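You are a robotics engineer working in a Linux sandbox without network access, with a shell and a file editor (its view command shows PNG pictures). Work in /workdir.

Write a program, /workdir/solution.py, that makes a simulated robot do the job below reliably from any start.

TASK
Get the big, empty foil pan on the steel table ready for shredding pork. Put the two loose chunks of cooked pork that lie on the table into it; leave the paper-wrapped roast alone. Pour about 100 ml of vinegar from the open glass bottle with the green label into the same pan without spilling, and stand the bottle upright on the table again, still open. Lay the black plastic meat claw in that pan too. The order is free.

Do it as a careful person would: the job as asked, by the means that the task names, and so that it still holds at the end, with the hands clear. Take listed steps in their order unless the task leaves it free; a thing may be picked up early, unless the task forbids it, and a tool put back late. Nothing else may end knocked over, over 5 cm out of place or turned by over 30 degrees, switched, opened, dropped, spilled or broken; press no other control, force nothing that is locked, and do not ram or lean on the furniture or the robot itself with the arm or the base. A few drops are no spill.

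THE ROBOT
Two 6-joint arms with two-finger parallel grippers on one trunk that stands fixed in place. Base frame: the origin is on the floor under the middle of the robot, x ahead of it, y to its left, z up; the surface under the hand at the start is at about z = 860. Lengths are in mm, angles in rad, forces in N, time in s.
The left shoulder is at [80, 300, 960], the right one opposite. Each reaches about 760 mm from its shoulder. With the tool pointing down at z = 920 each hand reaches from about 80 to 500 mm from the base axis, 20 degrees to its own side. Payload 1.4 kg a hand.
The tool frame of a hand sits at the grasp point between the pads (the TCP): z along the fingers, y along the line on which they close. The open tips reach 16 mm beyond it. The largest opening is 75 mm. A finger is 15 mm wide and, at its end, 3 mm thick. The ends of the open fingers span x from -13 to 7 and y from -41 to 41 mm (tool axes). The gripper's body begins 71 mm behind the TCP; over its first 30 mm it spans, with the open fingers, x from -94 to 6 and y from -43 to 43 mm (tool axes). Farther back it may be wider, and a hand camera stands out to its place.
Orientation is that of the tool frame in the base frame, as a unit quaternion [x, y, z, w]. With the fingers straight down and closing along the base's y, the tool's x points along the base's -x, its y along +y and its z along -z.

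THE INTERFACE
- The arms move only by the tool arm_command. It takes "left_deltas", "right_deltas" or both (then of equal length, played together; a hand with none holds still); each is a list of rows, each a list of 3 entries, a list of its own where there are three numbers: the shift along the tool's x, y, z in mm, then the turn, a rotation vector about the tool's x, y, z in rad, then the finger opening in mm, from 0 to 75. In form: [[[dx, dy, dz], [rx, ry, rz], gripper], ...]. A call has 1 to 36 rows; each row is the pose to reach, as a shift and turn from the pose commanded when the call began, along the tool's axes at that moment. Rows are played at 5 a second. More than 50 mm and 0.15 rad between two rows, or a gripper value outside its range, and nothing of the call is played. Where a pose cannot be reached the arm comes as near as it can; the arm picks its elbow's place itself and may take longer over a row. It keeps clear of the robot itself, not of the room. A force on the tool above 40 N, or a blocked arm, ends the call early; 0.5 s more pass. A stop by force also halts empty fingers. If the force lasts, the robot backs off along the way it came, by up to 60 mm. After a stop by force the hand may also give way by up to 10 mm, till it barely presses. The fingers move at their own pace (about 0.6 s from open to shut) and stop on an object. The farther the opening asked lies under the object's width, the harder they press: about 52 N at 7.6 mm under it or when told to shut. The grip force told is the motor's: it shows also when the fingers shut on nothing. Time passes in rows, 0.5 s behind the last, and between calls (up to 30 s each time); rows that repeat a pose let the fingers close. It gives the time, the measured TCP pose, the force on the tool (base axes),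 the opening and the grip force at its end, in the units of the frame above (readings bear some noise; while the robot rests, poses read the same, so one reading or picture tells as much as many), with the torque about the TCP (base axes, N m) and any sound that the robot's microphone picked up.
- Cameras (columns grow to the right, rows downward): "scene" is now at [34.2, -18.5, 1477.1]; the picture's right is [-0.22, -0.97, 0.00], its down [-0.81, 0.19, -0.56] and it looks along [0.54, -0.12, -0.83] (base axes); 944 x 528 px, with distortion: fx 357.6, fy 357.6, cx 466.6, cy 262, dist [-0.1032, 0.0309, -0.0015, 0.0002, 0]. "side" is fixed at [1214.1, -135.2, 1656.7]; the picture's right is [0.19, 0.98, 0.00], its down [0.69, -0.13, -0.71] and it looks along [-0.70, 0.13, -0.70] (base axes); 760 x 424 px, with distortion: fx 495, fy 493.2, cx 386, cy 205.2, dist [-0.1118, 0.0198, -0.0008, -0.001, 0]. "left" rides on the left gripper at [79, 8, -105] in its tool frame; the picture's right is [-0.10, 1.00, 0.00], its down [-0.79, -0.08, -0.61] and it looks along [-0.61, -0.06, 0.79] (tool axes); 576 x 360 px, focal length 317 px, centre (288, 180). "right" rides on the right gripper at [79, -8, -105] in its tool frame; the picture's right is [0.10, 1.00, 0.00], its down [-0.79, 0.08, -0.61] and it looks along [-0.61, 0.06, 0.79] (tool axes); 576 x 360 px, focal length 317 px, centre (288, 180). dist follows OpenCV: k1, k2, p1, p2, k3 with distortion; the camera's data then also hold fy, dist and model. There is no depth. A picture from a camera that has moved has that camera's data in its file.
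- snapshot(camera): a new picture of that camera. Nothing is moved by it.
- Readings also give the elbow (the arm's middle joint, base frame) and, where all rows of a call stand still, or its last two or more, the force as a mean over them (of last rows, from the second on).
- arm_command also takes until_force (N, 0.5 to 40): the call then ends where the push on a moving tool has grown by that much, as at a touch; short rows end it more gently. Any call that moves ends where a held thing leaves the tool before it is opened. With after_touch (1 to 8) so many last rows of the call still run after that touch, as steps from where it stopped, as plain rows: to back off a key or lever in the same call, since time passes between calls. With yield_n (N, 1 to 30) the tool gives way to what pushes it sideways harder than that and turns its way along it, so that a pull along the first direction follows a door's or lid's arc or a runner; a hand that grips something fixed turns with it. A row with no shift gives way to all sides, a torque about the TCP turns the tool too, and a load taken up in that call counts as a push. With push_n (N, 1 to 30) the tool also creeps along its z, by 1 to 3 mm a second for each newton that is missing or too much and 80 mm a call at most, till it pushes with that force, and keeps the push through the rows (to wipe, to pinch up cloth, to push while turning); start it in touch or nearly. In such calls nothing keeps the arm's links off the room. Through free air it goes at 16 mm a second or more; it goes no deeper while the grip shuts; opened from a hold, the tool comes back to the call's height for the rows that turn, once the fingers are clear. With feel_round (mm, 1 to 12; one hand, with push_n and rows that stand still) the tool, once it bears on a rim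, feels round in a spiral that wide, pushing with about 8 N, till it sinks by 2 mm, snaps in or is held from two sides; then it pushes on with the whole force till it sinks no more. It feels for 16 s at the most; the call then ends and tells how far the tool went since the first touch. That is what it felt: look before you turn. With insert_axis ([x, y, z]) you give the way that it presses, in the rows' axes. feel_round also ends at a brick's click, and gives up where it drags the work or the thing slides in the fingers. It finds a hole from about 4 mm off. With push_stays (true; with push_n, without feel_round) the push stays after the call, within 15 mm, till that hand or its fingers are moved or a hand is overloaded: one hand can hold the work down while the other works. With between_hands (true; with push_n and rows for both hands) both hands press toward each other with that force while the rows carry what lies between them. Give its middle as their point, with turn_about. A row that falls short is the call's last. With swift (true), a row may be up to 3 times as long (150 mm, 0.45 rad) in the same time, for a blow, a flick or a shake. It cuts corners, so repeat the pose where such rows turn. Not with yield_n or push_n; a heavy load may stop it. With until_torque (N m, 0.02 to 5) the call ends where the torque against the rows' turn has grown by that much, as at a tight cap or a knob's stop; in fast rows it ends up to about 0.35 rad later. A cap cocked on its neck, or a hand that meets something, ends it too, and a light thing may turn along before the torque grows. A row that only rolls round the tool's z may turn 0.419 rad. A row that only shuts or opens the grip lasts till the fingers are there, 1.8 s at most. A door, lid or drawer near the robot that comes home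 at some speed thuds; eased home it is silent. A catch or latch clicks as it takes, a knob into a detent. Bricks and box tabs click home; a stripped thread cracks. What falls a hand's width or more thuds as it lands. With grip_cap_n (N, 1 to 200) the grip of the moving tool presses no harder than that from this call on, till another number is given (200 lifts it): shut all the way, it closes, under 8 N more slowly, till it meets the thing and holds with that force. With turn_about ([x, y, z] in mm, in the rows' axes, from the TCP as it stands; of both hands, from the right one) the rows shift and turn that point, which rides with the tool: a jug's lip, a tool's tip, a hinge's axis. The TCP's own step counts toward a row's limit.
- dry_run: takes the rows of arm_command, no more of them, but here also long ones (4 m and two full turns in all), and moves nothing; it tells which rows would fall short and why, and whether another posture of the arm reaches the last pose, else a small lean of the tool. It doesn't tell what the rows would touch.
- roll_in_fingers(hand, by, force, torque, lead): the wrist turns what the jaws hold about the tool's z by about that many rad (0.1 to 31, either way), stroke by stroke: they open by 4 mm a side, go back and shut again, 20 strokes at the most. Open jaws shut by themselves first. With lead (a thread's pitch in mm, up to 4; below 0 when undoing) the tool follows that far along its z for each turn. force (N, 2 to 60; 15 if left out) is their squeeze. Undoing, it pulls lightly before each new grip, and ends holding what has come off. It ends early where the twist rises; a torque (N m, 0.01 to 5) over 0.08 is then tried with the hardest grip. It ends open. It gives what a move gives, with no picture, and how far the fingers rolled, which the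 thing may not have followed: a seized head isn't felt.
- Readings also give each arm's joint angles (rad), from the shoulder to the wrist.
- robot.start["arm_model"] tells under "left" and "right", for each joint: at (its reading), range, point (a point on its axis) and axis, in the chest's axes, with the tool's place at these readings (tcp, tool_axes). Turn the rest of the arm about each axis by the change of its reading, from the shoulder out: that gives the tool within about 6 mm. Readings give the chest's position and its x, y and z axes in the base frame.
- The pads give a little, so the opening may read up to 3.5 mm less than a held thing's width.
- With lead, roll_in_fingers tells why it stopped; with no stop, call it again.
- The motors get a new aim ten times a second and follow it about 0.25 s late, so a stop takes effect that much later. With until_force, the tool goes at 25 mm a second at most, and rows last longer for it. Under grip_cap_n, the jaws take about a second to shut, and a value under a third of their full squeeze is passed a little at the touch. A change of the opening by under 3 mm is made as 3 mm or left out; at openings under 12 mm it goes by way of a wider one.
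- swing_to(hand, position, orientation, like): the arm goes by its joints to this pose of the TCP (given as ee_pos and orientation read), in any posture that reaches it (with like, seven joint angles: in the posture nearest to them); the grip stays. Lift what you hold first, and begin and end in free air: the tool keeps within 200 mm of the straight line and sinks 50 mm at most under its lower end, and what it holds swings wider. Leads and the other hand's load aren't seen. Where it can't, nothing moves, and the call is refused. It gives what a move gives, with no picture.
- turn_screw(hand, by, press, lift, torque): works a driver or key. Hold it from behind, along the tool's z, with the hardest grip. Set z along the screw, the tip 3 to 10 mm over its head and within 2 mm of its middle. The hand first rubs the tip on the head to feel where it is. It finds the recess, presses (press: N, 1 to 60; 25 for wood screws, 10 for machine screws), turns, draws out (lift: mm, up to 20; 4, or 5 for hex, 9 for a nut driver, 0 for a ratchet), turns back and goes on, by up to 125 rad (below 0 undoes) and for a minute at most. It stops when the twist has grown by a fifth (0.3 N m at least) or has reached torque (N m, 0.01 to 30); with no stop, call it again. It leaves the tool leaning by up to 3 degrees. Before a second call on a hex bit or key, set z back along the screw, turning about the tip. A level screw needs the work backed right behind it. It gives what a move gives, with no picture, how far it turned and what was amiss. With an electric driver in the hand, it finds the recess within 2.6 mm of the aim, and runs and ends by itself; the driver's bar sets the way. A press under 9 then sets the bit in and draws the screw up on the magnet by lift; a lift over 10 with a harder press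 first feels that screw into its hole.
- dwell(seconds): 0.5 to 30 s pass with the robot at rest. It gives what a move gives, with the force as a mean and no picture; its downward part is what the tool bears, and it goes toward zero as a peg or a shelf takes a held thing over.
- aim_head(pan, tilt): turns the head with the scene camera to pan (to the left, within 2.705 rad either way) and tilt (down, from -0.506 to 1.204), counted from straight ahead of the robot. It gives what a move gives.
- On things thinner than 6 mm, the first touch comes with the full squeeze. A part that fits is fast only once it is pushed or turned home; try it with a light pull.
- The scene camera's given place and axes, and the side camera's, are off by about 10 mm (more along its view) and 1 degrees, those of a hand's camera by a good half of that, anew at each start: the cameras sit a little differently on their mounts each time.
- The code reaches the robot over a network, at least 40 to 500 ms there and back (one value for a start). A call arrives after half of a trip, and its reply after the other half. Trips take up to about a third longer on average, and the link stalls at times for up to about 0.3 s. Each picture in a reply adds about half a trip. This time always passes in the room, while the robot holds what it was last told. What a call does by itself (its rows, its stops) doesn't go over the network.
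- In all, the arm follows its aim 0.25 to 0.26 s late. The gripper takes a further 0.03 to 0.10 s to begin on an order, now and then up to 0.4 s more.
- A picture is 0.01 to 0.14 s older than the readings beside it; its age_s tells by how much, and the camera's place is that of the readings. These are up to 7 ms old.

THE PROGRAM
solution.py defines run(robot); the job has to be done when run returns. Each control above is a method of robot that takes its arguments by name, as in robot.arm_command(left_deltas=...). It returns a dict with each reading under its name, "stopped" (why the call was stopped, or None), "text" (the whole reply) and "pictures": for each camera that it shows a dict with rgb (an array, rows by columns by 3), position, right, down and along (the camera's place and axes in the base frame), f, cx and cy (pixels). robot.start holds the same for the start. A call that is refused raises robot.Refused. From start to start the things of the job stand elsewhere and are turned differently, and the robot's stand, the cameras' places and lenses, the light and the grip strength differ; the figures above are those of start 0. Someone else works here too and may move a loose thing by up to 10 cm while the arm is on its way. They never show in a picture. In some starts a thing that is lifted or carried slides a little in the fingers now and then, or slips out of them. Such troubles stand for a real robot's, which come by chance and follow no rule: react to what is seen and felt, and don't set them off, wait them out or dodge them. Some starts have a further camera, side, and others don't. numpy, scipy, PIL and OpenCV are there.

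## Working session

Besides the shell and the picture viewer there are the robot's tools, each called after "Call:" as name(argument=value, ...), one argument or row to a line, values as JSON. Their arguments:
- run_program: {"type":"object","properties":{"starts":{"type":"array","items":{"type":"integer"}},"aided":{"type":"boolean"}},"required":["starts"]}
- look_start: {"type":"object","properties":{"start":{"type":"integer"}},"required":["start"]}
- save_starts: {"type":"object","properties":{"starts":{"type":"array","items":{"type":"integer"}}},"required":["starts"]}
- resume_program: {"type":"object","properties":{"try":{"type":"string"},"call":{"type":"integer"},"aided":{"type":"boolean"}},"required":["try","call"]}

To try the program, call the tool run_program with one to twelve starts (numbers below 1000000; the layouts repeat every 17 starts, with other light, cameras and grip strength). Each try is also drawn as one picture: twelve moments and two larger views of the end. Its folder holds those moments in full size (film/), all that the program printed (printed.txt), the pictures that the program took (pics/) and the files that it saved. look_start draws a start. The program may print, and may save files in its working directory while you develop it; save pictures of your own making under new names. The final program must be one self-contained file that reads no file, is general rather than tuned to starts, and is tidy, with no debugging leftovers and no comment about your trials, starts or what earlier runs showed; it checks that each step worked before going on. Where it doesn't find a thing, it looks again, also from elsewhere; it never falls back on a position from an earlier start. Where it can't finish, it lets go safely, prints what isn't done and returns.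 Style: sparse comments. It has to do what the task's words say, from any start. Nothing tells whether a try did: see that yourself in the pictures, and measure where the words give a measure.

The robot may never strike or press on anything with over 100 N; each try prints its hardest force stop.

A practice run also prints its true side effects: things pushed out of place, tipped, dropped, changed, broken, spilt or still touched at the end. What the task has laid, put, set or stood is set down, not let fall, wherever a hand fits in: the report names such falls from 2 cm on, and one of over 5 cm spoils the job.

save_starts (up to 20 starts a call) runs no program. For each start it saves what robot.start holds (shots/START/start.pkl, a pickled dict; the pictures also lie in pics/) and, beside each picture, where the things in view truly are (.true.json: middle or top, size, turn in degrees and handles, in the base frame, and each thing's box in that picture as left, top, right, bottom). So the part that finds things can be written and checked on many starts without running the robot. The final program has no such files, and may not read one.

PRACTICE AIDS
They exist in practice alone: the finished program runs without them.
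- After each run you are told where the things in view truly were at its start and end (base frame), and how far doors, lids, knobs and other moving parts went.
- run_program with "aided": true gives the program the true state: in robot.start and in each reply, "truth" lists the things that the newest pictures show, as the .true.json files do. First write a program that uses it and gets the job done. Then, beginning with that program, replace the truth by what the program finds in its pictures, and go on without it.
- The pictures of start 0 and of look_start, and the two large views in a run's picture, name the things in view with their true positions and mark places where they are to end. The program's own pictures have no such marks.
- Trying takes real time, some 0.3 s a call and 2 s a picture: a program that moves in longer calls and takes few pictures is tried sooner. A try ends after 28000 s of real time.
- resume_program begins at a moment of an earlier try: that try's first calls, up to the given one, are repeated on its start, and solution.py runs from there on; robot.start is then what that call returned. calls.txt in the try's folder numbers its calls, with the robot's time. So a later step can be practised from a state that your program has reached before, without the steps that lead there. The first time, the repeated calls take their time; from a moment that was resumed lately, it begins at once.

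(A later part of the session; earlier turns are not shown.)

Call:
run_program(
  starts=[2,3,5,12,9,7],
  aided=true,
)

```text
start 2: the program ran to its end; ended at 312 s after 186 calls; force stops 0; side effects: none; picture: runs/010_start2/film.png
truly, at the start (base frame, mm): piece of pork middle [436.0, -260.0, 885.0], turned 0.0 degrees; big foil pan middle [630.0, -10.0, 900.0], turned 0.0 degrees; piece of pork middle [432.0, -380.0, 887.0], turned 0.0 degrees; condiment bottle middle [550.0, 280.0, 976.0], turned 0.0 degrees; carving table top [800.0, 250.0, 860.0], turned 0.0 degrees; meat claw middle [632.0, -266.0, 871.0], turned 8.0 degrees; lid middle [420.0, 250.0, 869.0], turned 0.0 degrees; middle table drawer middle [511.0, 250.0, 719.0], slid to 0.0 (shut 0.0, open 380.0); right table drawer middle [511.0, -440.0, 719.0], slid to 0.0 (shut 0.0, open 380.0); kitchen scale middle [700.0, -470.0, 869.0], turned -90.0 degrees
truly, at the end (base frame, mm): piece of pork middle [487.0, -34.0, 889.0], turned -66.0 degrees; big foil pan middle [634.0, -7.0, 900.0], turned 0.0 degrees; piece of pork middle [553.0, 32.0, 891.0], turned 45.0 degrees; condiment bottle middle [552.0, 280.0, 976.0], turned 0.0 degrees; carving table top [800.0, 250.0, 860.0], turned 0.0 degrees; meat claw middle [693.0, 13.0, 875.0], turned 27.0 degrees; lid middle [420.0, 250.0, 869.0], turned 0.0 degrees; right table drawer middle [511.0, -440.0, 719.0], slid to 0.0 (shut 0.0, open 380.0); kitchen scale tare button middle [614.0, -525.0, 879.0], slid to -0.0 (shut 0.0, open 2.0)
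truly, parts that move: middle table drawer slides from 0 (shut) to 380 (open) mm: 0 at the start, 0 to 0 on the way, 0 at the end; right table drawer slides from 0 (shut) to 380 (open) mm: 0 at the start, 0 to 0 on the way, 0 at the end; kitchen scale tare button slides from 0 (shut) to 2 (open) mm: -0 at the start, -0 to -0 on the way, -0 at the end
] r[0.3 0.8 0.3] w64.3 load0.631
#143 t210 tilted 88.420 | p[ 456.3  -63.3 1040.5] e[ 2.4 -0.4  5.5] r[-0.  -2.6  0.4] w64.3 load0.631
#145 t215 gauge [-0.67 -2.31  0.    0.  ] 0.704 13.750 0.110
#145 t215 gauge [-0.67 -2.31  0.    0.  ] 0.704 3.500 0.357
#145 t215 sip 88.420 0.750 0.000 | p[ 458.3  -63.1 1068.9] e[  4.4  -0.2 -11.1] r[0.7 1.  0.3] w64.3 load0.630
#148 t224 tilted 91.420 | p[ 456.1  -64.1 1040.9] e[ 2.2 -1.2  5.9] r[ 0.4 -2.5  0.2] w64.3 load0.630
#150 t229 gauge [-0.66 -2.15  0.   -0.  ] 0.719 14.000 0.097
#150 t229 gauge [-0.66 -2.15  0.   -0.  ] 0.719 2.250 0.349
#150 t229 sip 91.420 4.500 4.500 | p[ 459.2  -63.9 1072.2] e[ 5.3 -1.  -7.8] r[0.1 0.8 0.4] w64.3 load0.626
#153 t238 tilted 94.420 | p[ 455.4  -63.9 1040.8] e[ 1.5 -1.   5.8] r[ 0.3 -2.3  0.4] w64.3 load0.626
#155 t244 gauge [-0.23 -3.76  0.   -0.01] 0.672 13.500 0.121
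#155 t244 gauge [-0.23 -3.76  0.   -0.01] 0.672 -16.000 0.544
#155 t244 sip 94.420 53.250 57.750 | p[ 459.1  -64.9 1074.6] e[ 5.2 -2.  -5.4] r[-0.1  0.1  0.3] w64.3 load0.572
#158 t253 tilted 95.505 | p[ 456.4  -64.8 1042.4] e[ 2.5 -1.9  7.4] r[ 0.1 -2.5  0.2] w64.3 load0.572
#160 t258 gauge [-0.4  -3.21 -0.   -0.  ] 0.612 13.000 0.109
#160 t258 gauge [-0.4  -3.21 -0.   -0.  ] 0.612 -25.750 0.560
#160 t258 sip 95.505 27.750 85.500 | p[ 458.2  -64.9 1073. ] e[ 4.3 -2.  -7. ] r[0.  0.6 0.2] w64.3 load0.544
#163 t268 tilted 95.698 | p[ 454.2  -64.9 1038.9] e[ 0.3 -2.   3.9] r[ 0.2 -1.9  0.2] w64.3 load0.544
#165 t274 gauge [-0.32 -3.92  0.   -0.02] 0.576 13.000 0.118
#165 t274 gauge [-0.32 -3.92  0.   -0.02] 0.576 -32.000 0.520
#165 t274 sip 95.698 18.750 104.250 | p[ 457.9  -63.3 1072.7] e[ 4.  -0.4 -7.3] r[0.2 0.5 0.2] w64.1 load0.526
#169 t282 above stand  | p[ 547.5  276.5 1004. ] e[-0.1 -0.1 -1.3] r[ 0.2 -0.1  0.2] w64.1 load0.526
#172 t286 stood  | p[547.8 277.3 979.6] e[ 0.2  0.7 -0.7] r[ 0.1 -0.7  0.2] w64.1 load0.000
#174 t288 let go  | p[547.9 277.1 979.9] e[ 0.3  0.5 -0.4] r[ 0.1 -0.7  0.2] w75.0 load0.000
#179 t299 survey [pan(626,1 y1 s0.71) pork(475,-18 y-60 s0.35) claw(633,0 y24 s0.28) bottle(546,279 y0 s0.75)]
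#181 t301 survey [pan(626,1 y1 s0.71) pork(475,-18 y-60 s0.35) claw(633,0 y24 s0.28) bottle(546,279 y0 s0.75)]
#183 t303 survey [pan(626,1 y1 s0.71) pork(475,-18 y-60 s0.35) claw(633,0 y24 s0.28) bottle(546,279 y0 s0.75)]
#186 t312 survey [pan(626,1 y1 s0.71) pork(510,2 y-6 s0.26) pork(658,440 y-30 s0.37) claw(633,0 y24 s0.28) bottle(546,279 y0 s0.75)]
Not done: both chunks of pork in the pan

start 3: the program ran to its end; ended at 322 s after 215 calls; force stops 0; side effects: none; picture: runs/010_start3/film.png
truly, at the start (base frame, mm): piece of pork middle [436.0, -260.0, 885.0], turned 0.0 degrees; big foil pan middle [630.0, -10.0, 900.0], turned 0.0 degrees; piece of pork middle [432.0, -380.0, 887.0], turned 0.0 degrees; condiment bottle middle [550.0, 280.0, 976.0], turned 0.0 degrees; carving table top [800.0, 250.0, 860.0], turned 0.0 degrees; meat claw middle [632.0, -266.0, 871.0], turned 8.0 degrees; lid middle [420.0, 250.0, 869.0], turned 0.0 degrees; middle table drawer middle [511.0, 250.0, 719.0], slid to 0.0 (shut 0.0, open 380.0); right table drawer middle [511.0, -440.0, 719.0], slid to 0.0 (shut 0.0, open 380.0); kitchen scale tare button middle [614.0, -525.0, 879.0], slid to -0.0 (shut 0.0, open 2.0); kitchen scale middle [700.0, -470.0, 869.0], turned -90.0 degrees
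truly, at the end (base frame, mm): piece of pork middle [482.0, -50.0, 889.0], turned 0.0 degrees; big foil pan middle [629.0, -6.0, 900.0], turned 0.0 degrees; piece of pork middle [475.0, 30.0, 891.0], turned 80.0 degrees; condiment bottle middle [551.0, 280.0, 976.0], turned 3.0 degrees; carving table top [800.0, 250.0, 860.0], turned 0.0 degrees; meat claw middle [649.0, 0.0, 875.0], turned 6.0 degrees; lid middle [420.0, 250.0, 869.0], turned 0.0 degrees; kitchen scale tare button middle [614.0, -525.0, 879.0], slid to -0.0 (shut 0.0, open 2.0); right table drawer middle [511.0, -440.0, 719.0], slid to 0.0 (shut 0.0, open 380.0)
truly, parts that move: middle table drawer slides from 0 (shut) to 380 (open) mm: 0 at the start, 0 to 0 on the way, 0 at the end; right table drawer slides from 0 (shut) to 380 (open) mm: 0 at the start, 0 to 0 on the way, 0 at the end; kitchen scale tare button slides from 0 (shut) to 2 (open) mm: -0 at the start, -0 to -0 on the way, -0 at the end
437.3   -9.2 1078.1] e[-2.   4.  -1.9] r[0.2 1.  0.4] w64.8 load0.630
#171 t221 tilted 82.045 | p[ 440.6  -13.3 1040.2] e[ 1.3 -0.1  5.2] r[ 0.2 -1.9  0.5] w64.8 load0.630
#173 t226 gauge [-0.13  2.84  0.01  0.  ] 0.369 15.500 0.148
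#173 t226 gauge [-0.13  2.84  0.01  0.  ] 0.369 8.750 0.340
#173 t226 sip 82.045 0.000 0.000 | p[ 442.4  -11.8 1069.8] e[  3.1   1.4 -10.2] r[0.6 1.8 0.3] w64.8 load0.630
#176 t235 tilted 85.045 | p[ 441.1  -13.2 1038.4] e[ 1.8 -0.   3.4] r[ 0.4 -1.7  0.5] w64.8 load0.630
#178 t240 gauge [-0.13  2.79  0.01 -0.  ] 0.370 15.250 0.141
#178 t240 gauge [-0.13  2.79  0.01 -0.  ] 0.370 8.250 0.334
#178 t240 sip 85.045 0.750 0.750 | p[ 442.3  -11.1 1071.1] e[ 3.   2.1 -8.9] r[0.5 1.7 0.4] w64.8 load0.629
#181 t249 tilted 88.045 | p[ 439.9  -13.3 1039.7] e[ 0.6 -0.1  4.7] r[ 0.3 -1.7  0.4] w64.8 load0.629
#183 t254 gauge [-0.09  2.53  0.01  0.  ] 0.367 14.500 0.134
#183 t254 gauge [-0.09  2.53  0.01  0.  ] 0.367 7.750 0.308
#183 t254 sip 88.045 -0.750 0.000 | p[ 443.   -11.3 1072.2] e[ 3.7  1.9 -7.8] r[0.3 1.7 0.6] w64.8 load0.630
#186 t262 tilted 91.045 | p[ 440.9  -14.2 1040.4] e[ 1.6 -1.   5.4] r[ 0.1 -1.9  0.3] w64.8 load0.630
#188 t268 gauge [0.37 4.75 0.02 0.  ] 0.368 16.750 0.193
#188 t268 gauge [0.37 4.75 0.02 0.  ] 0.368 -4.000 0.427
#188 t268 sip 91.045 42.000 42.000 | p[ 443.5  -12.3 1076.7] e[ 4.2  0.9 -3.3] r[0.1 0.8 0.4] w64.8 load0.588
#191 t276 tilted 92.729 | p[ 440.   -13.7 1041. ] e[ 0.7 -0.5  6. ] r[ 0.3 -1.8  0.3] w64.4 load0.588
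#193 t282 gauge [0.29 5.02 0.01 0.  ] 0.364 17.750 0.176
#193 t282 gauge [0.29 5.02 0.01 0.  ] 0.364 -15.750 0.495
#193 t282 sip 92.729 38.250 80.250 | p[ 444.   -12.6 1076. ] e[ 4.7  0.6 -4. ] r[-0.   0.7  0.4] w64.4 load0.550
#196 t291 tilted 93.060 | p[ 439.9  -14.  1039.5] e[ 0.6 -0.8  4.5] r[ 0.3 -1.7  0.2] w64.4 load0.550
#198 t296 gauge [ 0.08  5.39 -0.    0.  ] 0.324 18.000 0.187
#198 t296 gauge [ 0.08  5.39 -0.    0.  ] 0.324 -22.000 0.513
#198 t296 sip 93.060 19.500 99.750 | p[ 443.6  -11.6 1072.6] e[ 4.3  1.6 -7.4] r[0.3 1.4 0.5] w64.4 load0.530
#203 t305 above stand  | p[552.9 277.6 988.5] e[-0.1  0.7 -2.7] r[0.1 0.3 0.1] w64.4 load0.530
#208 t310 stood  | p[554.8 276.9 969.2] e[1.8 0.  3. ] r[ 0.1 -0.7 -0.3] w64.4 load0.000
#210 t312 let go  | p[551.7 276.2 966.2] e[-1.3 -0.7  0. ] r[ 0.1  0.3 -0.6] w74.4 load0.000
#215 t322 survey [pan(632,-10 y-1 s0.60) pork(485,32 y84 s0.43) pork(468,-55 y6 s0.36) claw(594,-9 y6 s0.37) bottle(555,279 y0 s0.74)]
Done, with 100 ml of vinegar.

start 5: the program crashed; ended at 120 s after 88 calls; force stops 0; side effects: pulling pan was pushed out of place; pulling pan is still touched; picture: runs/010_start5/film.png
truly, at the start (base frame, mm): piece of pork middle [436.0, -160.0, 885.0], turned 0.0 degrees; big foil pan middle [630.0, 90.0, 900.0], turned 0.0 degrees; piece of pork middle [432.0, -280.0, 887.0], turned 0.0 degrees; condiment bottle middle [550.0, 380.0, 976.0], turned 0.0 degrees; carving table top [800.0, 350.0, 860.0], turned 0.0 degrees; meat claw middle [632.0, -166.0, 871.0], turned 8.0 degrees; lid middle [420.0, 350.0, 869.0], turned 0.0 degrees; middle table drawer middle [511.0, 350.0, 719.0], slid to 0.0 (shut 0.0, open 380.0); right table drawer middle [511.0, -340.0, 719.0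], slid to 0.0 (shut 0.0, open 380.0); kitchen scale middle [700.0, -370.0, 869.0], turned -90.0 degrees
truly, at the end (base frame, mm): piece of pork middle [412.0, -172.0, 885.0], turned 19.0 degrees; big foil pan middle [640.0, 20.0, 964.0], turned -6.0 degrees; piece of pork middle [429.0, -44.0, 902.0], turned 84.0 degrees; condiment bottle middle [550.0, 380.0, 976.0], turned 0.0 degrees; carving table top [800.0, 350.0, 860.0], turned 0.0 degrees; meat claw middle [632.0, -166.0, 871.0], turned 8.0 degrees; right table drawer middle [511.0, -340.0, 719.0], slid to 0.0 (shut 0.0, open 380.0); kitchen scale middle [700.0, -370.0, 869.0], turned -90.0 degrees; kitchen scale tare button middle [614.0, -425.0, 879.0], slid to -0.0 (shut 0.0, open 2.0); lid middle [420.0, 350.0, 869.0], turned 0.0 degrees
truly, parts that move: middle table drawer slides from 0 (shut) to 380 (open) mm: 0 at the start, 0 to 0 on the way, 0 at the end; right table drawer slides from 0 (shut) to 380 (open) mm: 0 at the start, 0 to 0 on the way, 0 at the end; kitchen scale tare button slides from 0 (shut) to 2 (open) mm: -0 at the start, -0 to -0 on the way, -0 at the end
43) bottle(540,396 y0 s0.78)]
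#58 t76 survey [pan(624,104 y1 s0.42) pork(495,92 y-36 s0.39) pork(418,-145 y6 s0.43) bottle(540,396 y0 s0.78)]
#61 t84 survey [pan(624,104 y1 s0.42) pork(495,92 y-36 s0.39) pork(418,-145 y6 s0.43) bottle(540,396 y0 s0.78)]
#61 t84 plans [[32.100 pork]]
#66 t89 spot pork(418,-145 y6 s0.43) [pork(415,-158 y-6 s0.44)] | p[ 521.   -77.5 1000.8] e[134.9  73.5   0.8] r[-24.  -10.7 122.3] w74.8 load0.000
#71 t93 spot pork(415,-158 y-6 s0.44) [] | p[533.3 -38.8 954.1] e[129.3 121.5  12.1] r[-24.6  -9.7 121.2] w74.8 load0.000
Setback: the pork is not where it was
#76 t99 survey [pan(615,75 y3 s0.62) pork(488,55 y-42 s0.46) pork(420,-148 y0 s0.34) bottle(540,396 y0 s0.76)]
#78 t101 survey [pan(615,75 y3 s0.62) pork(488,55 y-42 s0.46) pork(420,-148 y0 s0.34) bottle(540,396 y0 s0.76)]
#80 t103 survey [pan(615,75 y3 s0.62) pork(488,55 y-42 s0.46) pork(420,-148 y0 s0.34) bottle(540,396 y0 s0.76)]
#83 t107 survey [pan(615,75 y3 s0.62) pork(488,55 y-42 s0.46) pork(420,-148 y0 s0.34) bottle(540,396 y0 s0.76)]
#86 t115 survey [pan(615,75 y3 s0.62) pork(488,55 y-42 s0.46) pork(420,-148 y0 s0.34) bottle(540,396 y0 s0.76)]
#86 t115 plans [[20.600 pork]]
STOPPED 87 time: 118.6
left_ee_pos: [200.9, 496.5, 1020.2]
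left_orientation: [-0.452, 0.883, 0.058, 0.115]
left_force: [0.4, -0.2, -0.4]
left_ft_torque: [-0.03, 0.0, -0.02]
left_gripper_width: 75.0
left_finger_force: 0.1
left_joint angles: [-0.949, -0.173, 0.0, 1.81, 1.246, 1.567, -0.003]
left_elbow: [45.2, 279.0, 1220.1]
right_ee_pos: [536.2, -138.1, 899.0]
right_orientation: [0.901, -0.313, 0.206, -0.22]
r
Setback: stopped in row 11 (right hand): the arm was blocked (hand on something outside); the commanded pose is now the measured one
Traceback (most recent call last):
  File "solution.py", line 969, in run
    try: _run(_R[0])
         ~~~~^^^^^^^
  File "solution.py", line 929, in run
    job.fill_pan()
    ~~~~~~~~~~~~^^
  File "solution.py", line 796, in fill_pan
    arm.rise()
    ~~~~~~~~^^
  File "solution.py", line 516, in rise
    self.route(self.leaning(np.r_[p[:2], max(p[2], TABLE + 135)], R))
               ~~~~~~~~~~~~^^^^^^^^^^^^^^^^^^^^^^^^^^^^^^^^^^^^^^^^^
  File "solution.py", line 444, in leaning
    raise Setback('out of reach')
<run_path>.Setback: out of reach

start 12: the program ran to its end; ended at 293 s after 182 calls; force stops 0; side effects: none; picture: runs/010_start12/film.png
truly, at the start (base frame, mm): piece of pork middle [436.0, -360.0, 885.0], turned 0.0 degrees; big foil pan middle [630.0, -110.0, 900.0], turned 0.0 degrees; piece of pork middle [432.0, -480.0, 887.0], turned 0.0 degrees; condiment bottle middle [550.0, 180.0, 976.0], turned 0.0 degrees; carving table top [800.0, 150.0, 860.0], turned 0.0 degrees; meat claw middle [632.0, -366.0, 871.0], turned 8.0 degrees; lid middle [420.0, 150.0, 869.0], turned 0.0 degrees; middle table drawer middle [511.0, 150.0, 719.0], slid to 0.0 (shut 0.0, open 380.0); right table drawer middle [511.0, -540.0, 719.0], slid to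 0.0 (shut 0.0, open 380.0)
truly, at the end (base frame, mm): piece of pork middle [510.0, -118.0, 889.0], turned 73.0 degrees; big foil pan middle [630.0, -110.0, 900.0], turned 0.0 degrees; piece of pork middle [567.0, -150.0, 891.0], turned -13.0 degrees; condiment bottle middle [550.0, 180.0, 976.0], turned 11.0 degrees; carving table top [800.0, 150.0, 860.0], turned 0.0 degrees; meat claw middle [677.0, -64.0, 875.0], turned 6.0 degrees; lid middle [420.0, 150.0, 869.0], turned 0.0 degrees; right table drawer middle [511.0, -540.0, 719.0], slid to 0.0 (shut 0.0, open 380.0)
truly, parts that move: middle table drawer slides from 0 (shut) to 380 (open) mm: 0 at the start, 0 to 0 on the way, 0 at the end; right table drawer slides from 0 (shut) to 380 (open) mm: 0 at the start, 0 to 0 on the way, 0 at the end; kitchen scale tare button slides from 0 (shut) to 2 (open) mm: -0 at the start, -0 to -0 on the way, -0 at the end
.9] e[-2.8  3.5 -1.1] r[0.4 0.2 0.6] w65.2 load0.630
#139 t190 tilted 82.446 | p[ 438.1  -76.2 1039.1] e[ 1.1 -1.6  4.1] r[-0.  -2.3  0.3] w64.8 load0.630
#141 t195 gauge [-0.    3.17  0.01  0.  ] 0.363 19.250 0.025
#141 t195 gauge [-0.    3.17  0.01  0.  ] 0.363 9.000 0.379
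#141 t195 sip 82.446 2.250 2.250 | p[ 441.9  -74.3 1071.2] e[ 4.9  0.3 -8.8] r[0.4 0.6 0.5] w64.8 load0.628
#144 t203 tilted 85.446 | p[ 438.3  -76.7 1040.2] e[ 1.3 -2.1  5.2] r[-0.1 -2.6  0.4] w64.8 load0.628
#146 t209 gauge [-0.14  2.7   0.    0.  ] 0.358 19.250 0.047
#146 t209 gauge [-0.14  2.7   0.    0.  ] 0.358 9.250 0.377
#146 t209 sip 85.446 -3.750 -1.500 | p[ 441.2  -74.9 1071.1] e[ 4.2 -0.3 -8.9] r[0.7 0.8 0.6] w64.8 load0.632
#149 t217 tilted 88.446 | p[ 437.7  -76.  1039.5] e[ 0.7 -1.4  4.5] r[ 0.2 -2.5  0.4] w64.8 load0.632
#151 t223 gauge [0.5  2.34 0.01 0.  ] 0.355 -70.000 0.011
#151 t223 gauge [0.5  2.34 0.01 0.  ] 0.355 9.250 0.402
#151 t223 sip 88.446 0.000 -1.500 | p[ 442.   -75.5 1071.1] e[ 5.  -0.9 -8.9] r[0.4 1.  0.5] w64.4 load0.632
#154 t232 tilted 91.446 | p[ 437.5  -76.1 1041.5] e[ 0.5 -1.5  6.5] r[ 0.1 -2.7  0.3] w64.4 load0.632
#156 t237 gauge [-0.22 -4.98  0.01  0.01] 0.374 -71.750 0.012
#156 t237 gauge [-0.22 -4.98  0.01  0.01] 0.374 1.250 0.364
#156 t237 sip 91.446 24.000 22.500 | p[ 442.1  -75.1 1073.9] e[ 5.1 -0.5 -6.1] r[0.2 0.5 0.2] w63.6 load0.608
#159 t246 tilted 93.914 | p[ 438.1  -76.  1038.8] e[ 1.1 -1.4  3.8] r[ 0.2 -2.2  0.5] w63.6 load0.608
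#161 t252 gauge [ 0.53 -0.68  0.01  0.  ] 0.363 -72.250 0.011
#161 t252 gauge [ 0.53 -0.68  0.01  0.  ] 0.363 -10.500 0.436
#161 t252 sip 93.914 35.250 57.750 | p[ 442.2  -74.6 1072.4] e[ 5.2  0.  -7.6] r[0.3 0.3 0.3] w63.6 load0.572
#164 t261 tilted 95.110 | p[ 437.7  -76.3 1037.5] e[ 0.7 -1.7  2.5] r[ 0.1 -1.7  0.5] w63.6 load0.572
#166 t267 gauge [-0.02 -6.88  0.03  0.01] 0.310 -71.500 0.013
#166 t267 gauge [-0.02 -6.88  0.03  0.01] 0.310 -26.000 0.419
#166 t267 sip 95.110 46.500 104.250 | p[ 441.6  -74.8 1074.2] e[ 4.6 -0.2 -5.8] r[0.3 0.5 0.3] w63.6 load0.526
#170 t274 above stand  | p[548.2 178.9 996.5] e[ 1.   0.3 -0.9] r[ 0.1 -0.3  0.3] w63.6 load0.526
#175 t280 stood  | p[547.7 178.6 977.3] e[0.5 0.  4.9] r[ 0.1 -0.  -0.3] w63.5 load0.000
#177 t282 let go  | p[547.8 178.3 977.7] e[ 0.6 -0.3  5.4] r[ 0.1 -0.1 -0.2] w75.0 load0.000
#182 t293 survey [pan(632,-114 y1 s0.48) pork(578,-160 y-6 s0.45) pork(510,-142 y-90 s0.28) claw(618,-69 y6 s0.35) bottle(534,177 y0 s0.70)]
Done, with 104 ml of vinegar.

start 9: the program crashed; ended at 172 s after 134 calls; force stops 0; side effects: pulling pan was pushed out of place; picture: runs/010_start9/film.png
truly, at the start (base frame, mm): piece of pork middle [436.0, -160.0, 885.0], turned 0.0 degrees; big foil pan middle [630.0, 90.0, 900.0], turned 0.0 degrees; piece of pork middle [432.0, -280.0, 887.0], turned 0.0 degrees; condiment bottle middle [550.0, 380.0, 976.0], turned 0.0 degrees; carving table top [800.0, 350.0, 860.0], turned 0.0 degrees; meat claw middle [632.0, -166.0, 871.0], turned 8.0 degrees; lid middle [420.0, 350.0, 869.0], turned 0.0 degrees; middle table drawer middle [511.0, 350.0, 719.0], slid to 0.0 (shut 0.0, open 380.0); right table drawer middle [511.0, -340.0, 719.0], slid to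 0.0 (shut 0.0, open 380.0); kitchen scale tare button middle [614.0, -425.0, 879.0], slid to -0.0 (shut 0.0, open 2.0); kitchen scale middle [700.0, -370.0, 869.0], turned -90.0 degrees
truly, at the end (base frame, mm): piece of pork middle [436.0, -160.0, 885.0], turned 0.0 degrees; big foil pan middle [655.0, 138.0, 900.0], turned 1.0 degrees; piece of pork middle [524.0, 43.0, 891.0], turned 139.0 degrees; condiment bottle middle [555.0, 400.0, 976.0], turned 7.0 degrees; carving table top [800.0, 350.0, 860.0], turned 0.0 degrees; meat claw middle [618.0, -150.0, 871.0], turned 22.0 degrees; kitchen scale middle [700.0, -370.0, 869.0], turned -90.0 degrees; lid middle [420.0, 350.0, 869.0], turned 0.0 degrees; kitchen scale tare button middle [614.0, -425.0, 879.0], slid to -0.0 (shut 0.0, open 2.0); right table drawer middle [511.0, -340.0, 719.0], slid to 0.0 (shut 0.0, open 380.0); tongs middle [1016.0, -155.0, 875.0], turned 0.0 degrees; burger bun middle [931.0, -369.0, 893.0]; dinner plate middle [980.0, -370.0, 872.0], turned -90.0 degrees
truly, parts that move: middle table drawer slides from 0 (shut) to 380 (open) mm: 0 at the start, 0 to 0 on the way, 0 at the end; right table drawer slides from 0 (shut) to 380 (open) mm: 0 at the start, 0 to 0 on the way, 0 at the end; kitchen scale tare button slides from 0 (shut) to 2 (open) mm: -0 at the start, -0 to -0 on the way, -0 at the end
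aw(597,-150 y6 s0.35) bottle(573,414 y0 s0.75)]
#102 t129 plans [[31.500 pork] [10.400 claw]]
#107 t133 spot pork(435,-155 y-24 s0.32) [pork(445,-156 y-90 s0.32)] | p[ 491.2 -174.6  993.3] e[ 85.6 -25.6  -6.7] r[-38.6 -23.6 130.7] w74.9 load0.000
#112 t138 spot pork(445,-156 y0 s0.32) [pork(458,-140 y84 s0.28)] | p[552.7 -93.5 965.7] e[117.   68.3  23.7] r[-41.8  -5.7 109.4] w74.9 load0.000
#117 t142 spot pork(458,-140 y-6 s0.28) [] | p[555.4 -92.4 953.8] e[107.7  53.1  11.8] r[-41.8  -5.  105.1] w74.9 load0.000
Setback: the pork is not where it was
#122 t148 survey [pan(669,154 y1 s0.67) pork(542,65 y-36 s0.49) claw(582,-150 y6 s0.39) bottle(573,414 y0 s0.80)]
#124 t151 survey [pan(669,154 y1 s0.67) pork(542,65 y-36 s0.49) claw(582,-150 y6 s0.39) bottle(573,414 y0 s0.80)]
#126 t153 survey [pan(669,154 y1 s0.67) pork(542,65 y-36 s0.49) claw(582,-150 y6 s0.39) bottle(573,414 y0 s0.80)]
#129 t158 survey [pan(669,154 y1 s0.67) pork(542,65 y-36 s0.49) claw(582,-150 y6 s0.39) bottle(573,414 y0 s0.80)]
#132 t166 survey [pan(669,154 y1 s0.67) pork(540,38 y54 s0.33) pork(475,80 y-42 s0.25) claw(582,-150 y6 s0.39) bottle(573,414 y0 s0.80)]
#132 t166 plans [[10.800 claw]]
STOPPED 133 time: 169.9
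left_ee_pos: [200.6, 497.5, 1021.7]
left_orientation: [-0.452, 0.882, 0.059, 0.117]
left_force: [-0.6, 0.3, -0.9]
left_ft_torque: [0.01, -0.02, 0.02]
left_gripper_width: 74.9
left_finger_force: 0.1
left_joint angles: [-0.953, -0.173, 0.0, 1.805, 1.248, 1.567, -0.005]
left_elbow: [45.0, 278.9, 1219.9]
right_ee_pos: [608.3, -111.4, 925.8]
right_orientation: [0.812, -0.288, 0.379, -0.338]
Setback: stopped in row 16 (right hand): the arm was blocked (hand on something outside); the commanded pose is now the measured one
Traceback (most recent call last):
  File "solution.py", line 969, in run
    try: _run(_R[0])
         ~~~~^^^^^^^
  File "solution.py", line 929, in run
    job.fill_pan()
    ~~~~~~~~~~~~^^
  File "solution.py", line 796, in fill_pan
    arm.rise()
    ~~~~~~~~^^
  File "solution.py", line 516, in rise
    self.route(self.leaning(np.r_[p[:2], max(p[2], TABLE + 135)], R))
               ~~~~~~~~~~~~^^^^^^^^^^^^^^^^^^^^^^^^^^^^^^^^^^^^^^^^^
  File "solution.py", line 444, in leaning
    raise Setback('out of reach')
<run_path>.Setback: out of reach

start 7: the program ran to its end; ended at 281 s after 182 calls; force stops 0; side effects: pork right piece8 tipped; pulling pan was pushed out of place; picture: runs/010_start7/film.png
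truly, at the start (base frame, mm): piece of pork middle [436.0, -260.0, 885.0], turned 0.0 degrees; big foil pan middle [630.0, -10.0, 900.0], turned 0.0 degrees; piece of pork middle [432.0, -380.0, 887.0], turned 0.0 degrees; condiment bottle middle [550.0, 280.0, 976.0], turned 0.0 degrees; carving table top [800.0, 250.0, 860.0], turned 0.0 degrees; meat claw middle [632.0, -266.0, 871.0], turned 8.0 degrees; lid middle [420.0, 250.0, 869.0], turned 0.0 degrees; middle table drawer middle [511.0, 250.0, 719.0], slid to 0.0 (shut 0.0, open 380.0); right table drawer middle [511.0, -440.0, 719.0], slid to 0.0 (shut 0.0, open 380.0); kitchen scale tare button middle [614.0, -525.0, 879.0], slid to -0.0 (shut 0.0, open 2.0); kitchen scale middle [700.0, -470.0, 869.0], turned -90.0 degrees
truly, at the end (base frame, mm): piece of pork middle [506.0, 18.0, 889.0], turned -24.0 degrees; big foil pan middle [659.0, 37.0, 900.0], turned -12.0 degrees; piece of pork middle [447.0, -14.0, 892.0], turned -141.0 degrees; condiment bottle middle [549.0, 280.0, 976.0], turned 0.0 degrees; carving table top [800.0, 250.0, 860.0], turned 0.0 degrees; meat claw middle [584.0, 87.0, 875.0], turned 64.0 degrees; lid middle [420.0, 250.0, 869.0], turned 0.0 degrees; right table drawer middle [511.0, -440.0, 719.0], slid to 0.0 (shut 0.0, open 380.0); kitchen scale tare button middle [614.0, -525.0, 879.0], slid to -0.0 (shut 0.0, open 2.0)
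truly, parts that move: middle table drawer slides from 0 (shut) to 380 (open) mm: 0 at the start, 0 to 0 on the way, 0 at the end; right table drawer slides from 0 (shut) to 380 (open) mm: 0 at the start, 0 to 0 on the way, 0 at the end; kitchen scale tare button slides from 0 (shut) to 2 (open) mm: -0 at the start, -0 to -0 on the way, -0 at the end
 t184 tilted 82.795 | p[ 587.4   19.2 1043.7] e[-1.9 -2.9  8.7] r[ 0.2 -2.5 -0.7] w65.1 load0.630
#143 t188 gauge [ 0.57 -4.4   0.    0.01] 0.365 12.750 0.083
#143 t188 gauge [ 0.57 -4.4   0.    0.01] 0.365 -0.500 0.319
#143 t188 sip 82.795 -1.500 -1.500 | p[ 592.    23.5 1068.4] e[  2.7   1.4 -11.6] r[ 0.2  1.6 -0.2] w65.1 load0.631
#146 t197 tilted 85.795 | p[ 587.6   20.2 1044.7] e[-1.7 -1.9  9.7] r[ 0.2 -2.2 -0.5] w65.1 load0.631
#148 t202 gauge [  0.91 -13.38  -0.07   0.01] 0.366 6.750 0.057
#148 t202 gauge [  0.91 -13.38  -0.07   0.01] 0.366 -5.250 0.279
#148 t202 sip 85.795 -3.750 -5.250 | p[ 593.    22.4 1071.9] e[ 3.7  0.3 -8.1] r[-0.1  0.9  0.1] w65.1 load0.635
#151 t211 tilted 88.795 | p[ 587.5   20.3 1044.6] e[-1.8 -1.8  9.6] r[ 0.2 -2.3 -0.5] w65.1 load0.635
#153 t216 gauge [ 0.82 -5.21  0.01  0.01] 0.367 12.500 0.088
#153 t216 gauge [ 0.82 -5.21  0.01  0.01] 0.367 -5.000 0.318
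#153 t216 sip 88.795 16.500 11.250 | p[ 591.2   22.  1071.6] e[ 1.9 -0.1 -8.4] r[-0.   1.3 -0.3] w65.1 load0.619
#156 t225 tilted 91.716 | p[ 588.5   19.4 1041.6] e[-0.8 -2.7  6.6] r[ 0.  -2.2 -0.7] w65.1 load0.619
#158 t230 gauge [  0.85 -15.19  -0.07   0.01] 0.374 5.500 0.056
#158 t230 gauge [  0.85 -15.19  -0.07   0.01] 0.374 -24.750 0.268
#158 t230 sip 91.716 38.250 49.500 | p[ 591.2   23.1 1072.2] e[ 1.9  1.  -7.8] r[-0.1  1.1 -0. ] w65.1 load0.581
#161 t239 tilted 93.173 | p[ 587.8   19.5 1044.1] e[-1.5 -2.6  9.1] r[-0.  -2.1 -0.5] w65.1 load0.581
#163 t244 gauge [  1.92 -13.33  -0.06   0.02] 0.344 6.500 0.067
#163 t244 gauge [  1.92 -13.33  -0.06   0.02] 0.344 -35.250 0.245
#163 t244 sip 93.173 34.500 84.000 | p[ 592.5   22.3 1076. ] e[ 3.2  0.2 -4. ] r[-0.3 -0.  -0.1] w65.0 load0.546
#166 t253 tilted 93.374 | p[ 587.2   20.4 1043.7] e[-2.1 -1.7  8.7] r[-0.  -1.9 -0.4] w65.0 load0.546
#168 t258 gauge [  1.73 -12.66  -0.05   0.02] 0.362 7.000 0.067
#168 t258 gauge [  1.73 -12.66  -0.05   0.02] 0.362 -39.750 0.180
#168 t258 sip 93.374 15.000 99.000 | p[ 592.6   22.5 1074.9] e[ 3.3  0.4 -5.1] r[-0.3  0.5  0. ] w65.0 load0.531
#172 t266 above stand  | p[568.4 272.7 983.8] e[ 0.3 -1.7 -1. ] r[ 0.1 -0.2 -0.1] w65.0 load0.531
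#175 t269 stood  | p[566.5 274.2 951.7] e[-1.6 -0.2 -8.1] r[-0.1  1.1  0.1] w65.0 load0.000
#177 t271 let go  | p[567.7 274.7 952.8] e[-0.4  0.3 -7. ] r[0.  0.5 0.1] w75.0 load0.000
#182 t281 survey [pan(650,42 y-13 s0.48) pork(485,28 y-42 s0.27) pork(428,-10 y-24 s0.21) claw(555,54 y60 s0.30) bottle(534,276 y0 s0.71)]
Done, with 99 ml of vinegar.
```

```bash
cd /workdir/runs; for s in 5 7; do echo == $s; grep -v gauge 010_start$s/printed.txt | grep '^#\|Setback' | cut -c1-190 | head -32; done
```

```text
== 5
#8 t10 survey [pan(625,109 y0 s0.70) pork(418,-145 y6 s0.44) pork(438,-268 y6 s0.43) claw(570,-150 y6 s0.41) bottle(540,396 y0 s0.79)]
#8 t10 plans [[32.100 pork] [32.400 pork] [10.400 claw]]
#10 t16 spot pork(438,-268 y6 s0.43) [pork(439,-282 y0 s0.44)] | p[ 402.7 -271.4 1000.7] e[-2.7 -0.7  0.7] r[-0.2 -0.1 -0.5] w75.0 load0.000
#15 t19 spot pork(439,-282 y0 s0.44) [] | p[ 428.4 -282.7  938.3] e[ 0.5 -0.4 -3.7] r[-0.1  0.3 -0.2] w75.0 load0.000
Setback: the pork is not where it was
#20 t26 survey [pan(625,109 y0 s0.70) pork(418,-145 y6 s0.43) pork(380,-262 y12 s0.38) claw(570,-150 y6 s0.41) bottle(540,396 y0 s0.78)]
#20 t26 plans [[32.100 pork] [32.300 pork] [10.400 claw]]
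#23 t32 spot pork(380,-262 y12 s0.38) [pork(383,-278 y0 s0.44)] | p[ 349.3 -267.7 1000. ] e[1.  0.7 0. ] r[-0.1 -0.2 -0. ] w75.0 load0.000
#26 t34 spot pork(383,-278 y0 s0.44) [pork(385,-278 y12 s0.54)] | p[ 372.1 -276.6  940.5] e[ 0.1 -0.1 -1.5] r[0.2 0.2 0.1] w75.0 load0.000
#30 t38 spot pork(385,-278 y12 s0.54) [pork(385,-277 y6 s0.51)] | p[ 375.6 -278.8  942.7] e[ 1.5 -0.   0.7] r[-0.  -0.3  0.1] w75.0 load0.000
#33 t40 down  | p[ 385.4 -276.6  889.8] e[ 0.1  0.2 -0.2] r[ 0.1 -0.2 -0.3] w75.0 load0.000
#35 t44 shut  | p[ 385.3 -276.5  889.3] e[-0.   0.3 -0.7] r[ 0.1 -0.1 -0.6] w55.0 load0.000
#37 t46 lifted  | p[ 384.6 -276.   989. ] e[ -0.7   0.5 -10.3] r[-0.1  1.1 -0.6] w53.0 load0.150
#39 t47 pan [pan(625,109 y0 s0.69)]
#39 t47 release 29.795 90 21 [487.55  73.38 898.45]
#43 t59 placed  | p[491.   77.8 907.7] e[ 3.4  4.4 11.3] r[ 1.3 -1.1 -0.6] w53.7 load0.050
#45 t62 open  | p[491.2  78.4 908.6] e[ 3.6  5.  12.2] r[ 1.5 -1.3 -0.6] w71.7 load0.050
#51 t68 survey [pan(624,104 y1 s0.42) pork(495,92 y-36 s0.39) pork(418,-145 y6 s0.43) bottle(540,396 y0 s0.78)]
#53 t71 survey [pan(624,104 y1 s0.42) pork(495,92 y-36 s0.39) pork(418,-145 y6 s0.43) bottle(540,396 y0 s0.78)]
#55 t73 survey [pan(624,104 y1 s0.42) pork(495,92 y-36 s0.39) pork(418,-145 y6 s0.43) bottle(540,396 y0 s0.78)]
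#58 t76 survey [pan(624,104 y1 s0.42) pork(495,92 y-36 s0.39) pork(418,-145 y6 s0.43) bottle(540,396 y0 s0.78)]
#61 t84 survey [pan(624,104 y1 s0.42) pork(495,92 y-36 s0.39) pork(418,-145 y6 s0.43) bottle(540,396 y0 s0.78)]
#61 t84 plans [[32.100 pork]]
#66 t89 spot pork(418,-145 y6 s0.43) [pork(415,-158 y-6 s0.44)] | p[ 521.   -77.5 1000.8] e[134.9  73.5   0.8] r[-24.  -10.7 122.3] w74.8 load0.000
#71 t93 spot pork(415,-158 y-6 s0.44) [] | p[533.3 -38.8 954.1] e[129.3 121.5  12.1] r[-24.6  -9.7 121.2] w74.8 load0.000
Setback: the pork is not where it was
#76 t99 survey [pan(615,75 y3 s0.62) pork(488,55 y-42 s0.46) pork(420,-148 y0 s0.34) bottle(540,396 y0 s0.76)]
#78 t101 survey [pan(615,75 y3 s0.62) pork(488,55 y-42 s0.46) pork(420,-148 y0 s0.34) bottle(540,396 y0 s0.76)]
#80 t103 survey [pan(615,75 y3 s0.62) pork(488,55 y-42 s0.46) pork(420,-148 y0 s0.34) bottle(540,396 y0 s0.76)]
#83 t107 survey [pan(615,75 y3 s0.62) pork(488,55 y-42 s0.46) pork(420,-148 y0 s0.34) bottle(540,396 y0 s0.76)]
#86 t115 survey [pan(615,75 y3 s0.62) pork(488,55 y-42 s0.46) pork(420,-148 y0 s0.34) bottle(540,396 y0 s0.76)]
#86 t115 plans [[20.600 pork]]
== 7
#8 t10 survey [pan(622,-5 y0 s0.62) pork(432,-375 y6 s0.45) pork(415,-252 y6 s0.40) claw(567,-258 y6 s0.41) bottle(540,276 y0 s0.74)]
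#8 t10 plans [[32.100 pork] [32.400 pork] [10.600 claw]]
#10 t16 spot pork(415,-252 y6 s0.40) [pork(442,-260 y-6 s0.33)] | p[ 382.4 -257.6 1000.5] e[-0.5 -1.5  0.5] r[-0.1 -0.2 -0.5] w75.0 load0.000
#15 t20 spot pork(442,-260 y-6 s0.33) [pork(434,-260 y0 s0.43)] | p[ 430.9 -259.9  938.4] e[-0.5 -0.4 -3.6] r[-0.1  0.6 -0.1] w75.0 load0.000
#18 t22 spot pork(434,-260 y0 s0.43) [pork(436,-262 y-6 s0.40)] | p[ 422.6 -261.4  941.4] e[-0.5 -0.8 -0.6] r[-0.3 -0.1  0.2] w75.0 load0.000
#24 t27 down  | p[ 435.9 -261.9  890.4] e[ 0.1 -0.2  0.4] r[-0.2 -0.2 -0.1] w75.0 load0.000
#26 t30 shut  | p[ 435.5 -261.8  889.7] e[-0.3 -0.1 -0.3] r[ 0.1  0.1 -0.1] w55.0 load0.000
#28 t32 lifted  | p[ 434.8 -260.7  996.5] e[-0.7  1.1 -3.2] r[-0.1  0.8 -0.1] w54.9 load0.150
#30 t33 pan [pan(621,-7 y1 s0.61)]
#30 t33 release 36.559 -30 0 [483.7  -40.75 889.7 ]
#34 t40 placed  | p[484.2 -43.  893.1] e[ 0.5 -2.2  5.4] r[ 0.4 -0.1  0. ] w54.9 load0.050
#36 t43 open  | p[484.1 -43.4 893.2] e[ 0.4 -2.6  5.5] r[ 0.4 -0.1  0. ] w72.8 load0.050
#41 t51 survey [pan(622,-5 y0 s0.62) pork(462,-45 y-6 s0.37) pork(432,-375 y6 s0.44) claw(567,-258 y6 s0.41) bottle(537,279 y0 s0.72)]
#41 t51 plans [[32.100 pork] [10.600 claw]]
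#43 t56 spot pork(432,-375 y6 s0.44) [pork(449,-385 y0 s0.45)] | p[ 399.3 -376.4 1001. ] e[-1.3 -0.8  1. ] r[-0.3 -0.3 -0.6] w72.8 load0.000
#48 t59 spot pork(449,-385 y0 s0.45) [pork(444,-385 y0 s0.53)] | p[ 440.3 -382.1  941.5] e[ 2.1 -0.4 -0.5] r[-0.1 -0.2 -0.1] w72.8 load0.000
#51 t61 spot pork(444,-385 y0 s0.53) [pork(444,-386 y6 s0.51)] | p[ 433.4 -381.6  942.3] e[0.2 0.1 0.3] r[ 0.  -0.2 -0.1] w72.8 load0.000
#56 t66 down  | p[ 445.2 -387.3  890.2] e[ 1.  -1.1  0.2] r[-0.  0. -0.] w72.8 load0.000
#58 t69 shut  | p[ 444.2 -386.7  887.7] e[-0.  -0.5 -2.3] r[0.4 0.2 0. ] w55.9 load0.000
#60 t71 lifted  | p[ 444.7 -387.8  991.4] e[ 0.5 -1.1 -6.3] r[ 0.5  0.6 -0.1] w53.2 load0.150
#62 t72 pan [pan(622,-5 y0 s0.60)]
#62 t72 release 26.519 30 7 [469.52  43.46 892.81]
#68 t83 placed  | p[471.8  48.1 919.7] e[ 2.3  4.6 28.9] r[ 0.4 -0.9  0.5] w54.0 load0.050
#70 t85 open  | p[472.6  48.5 919.5] e[ 3.1  5.  28.7] r[ 0.5 -1.4  0.6] w71.8 load0.050
#75 t96 survey [pan(658,49 y-14 s0.53) pork(495,35 y-36 s0.37) claw(567,-258 y6 s0.40) bottle(543,279 y0 s0.53)]
#77 t99 survey [pan(658,49 y-14 s0.53) pork(498,35 y-36 s0.37) pork(440,-12 y78 s0.20) claw(567,-258 y6 s0.40) bottle(543,279 y0 s0.53)]
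#77 t99 plans [[10.600 claw]]
#80 t103 spot claw(567,-258 y6 s0.40) [claw(591,-268 y6 s0.46)] | p[ 555.4 -234.9  984.4] e[-0.1  1.8 -1.6] r[ 0.5  0.3 -0.3] w43.9 load0.000
#84 t106 spot claw(591,-268 y6 s0.46) [claw(593,-269 y4 s0.39)] | p[ 582.3 -268.3  920.1] e[ 1.1  0.5 -0.9] r[ 0.3 -0.7  0.1] w43.9 load0.000
#86 t108 spot claw(593,-269 y4 s0.39) [claw(592,-266 y2 s0.41)] | p[ 582.8 -269.3  921.4] e[-0.9  0.4  0.4] r[ 0.5 -0.5  0.5] w43.9 load0.000
#92 t113 down  | p[ 598.6 -264.3  889.3] e[ 6.6  1.2 13.3] r[ 0.4 -2.1 -0.1] w43.8 load0.000
#94 t116 shut  | p[ 594.  -264.7  880.5] e[2.  0.8 4.5] r[ 0.4 -0.5 -0. ] w21.2 load0.000
```

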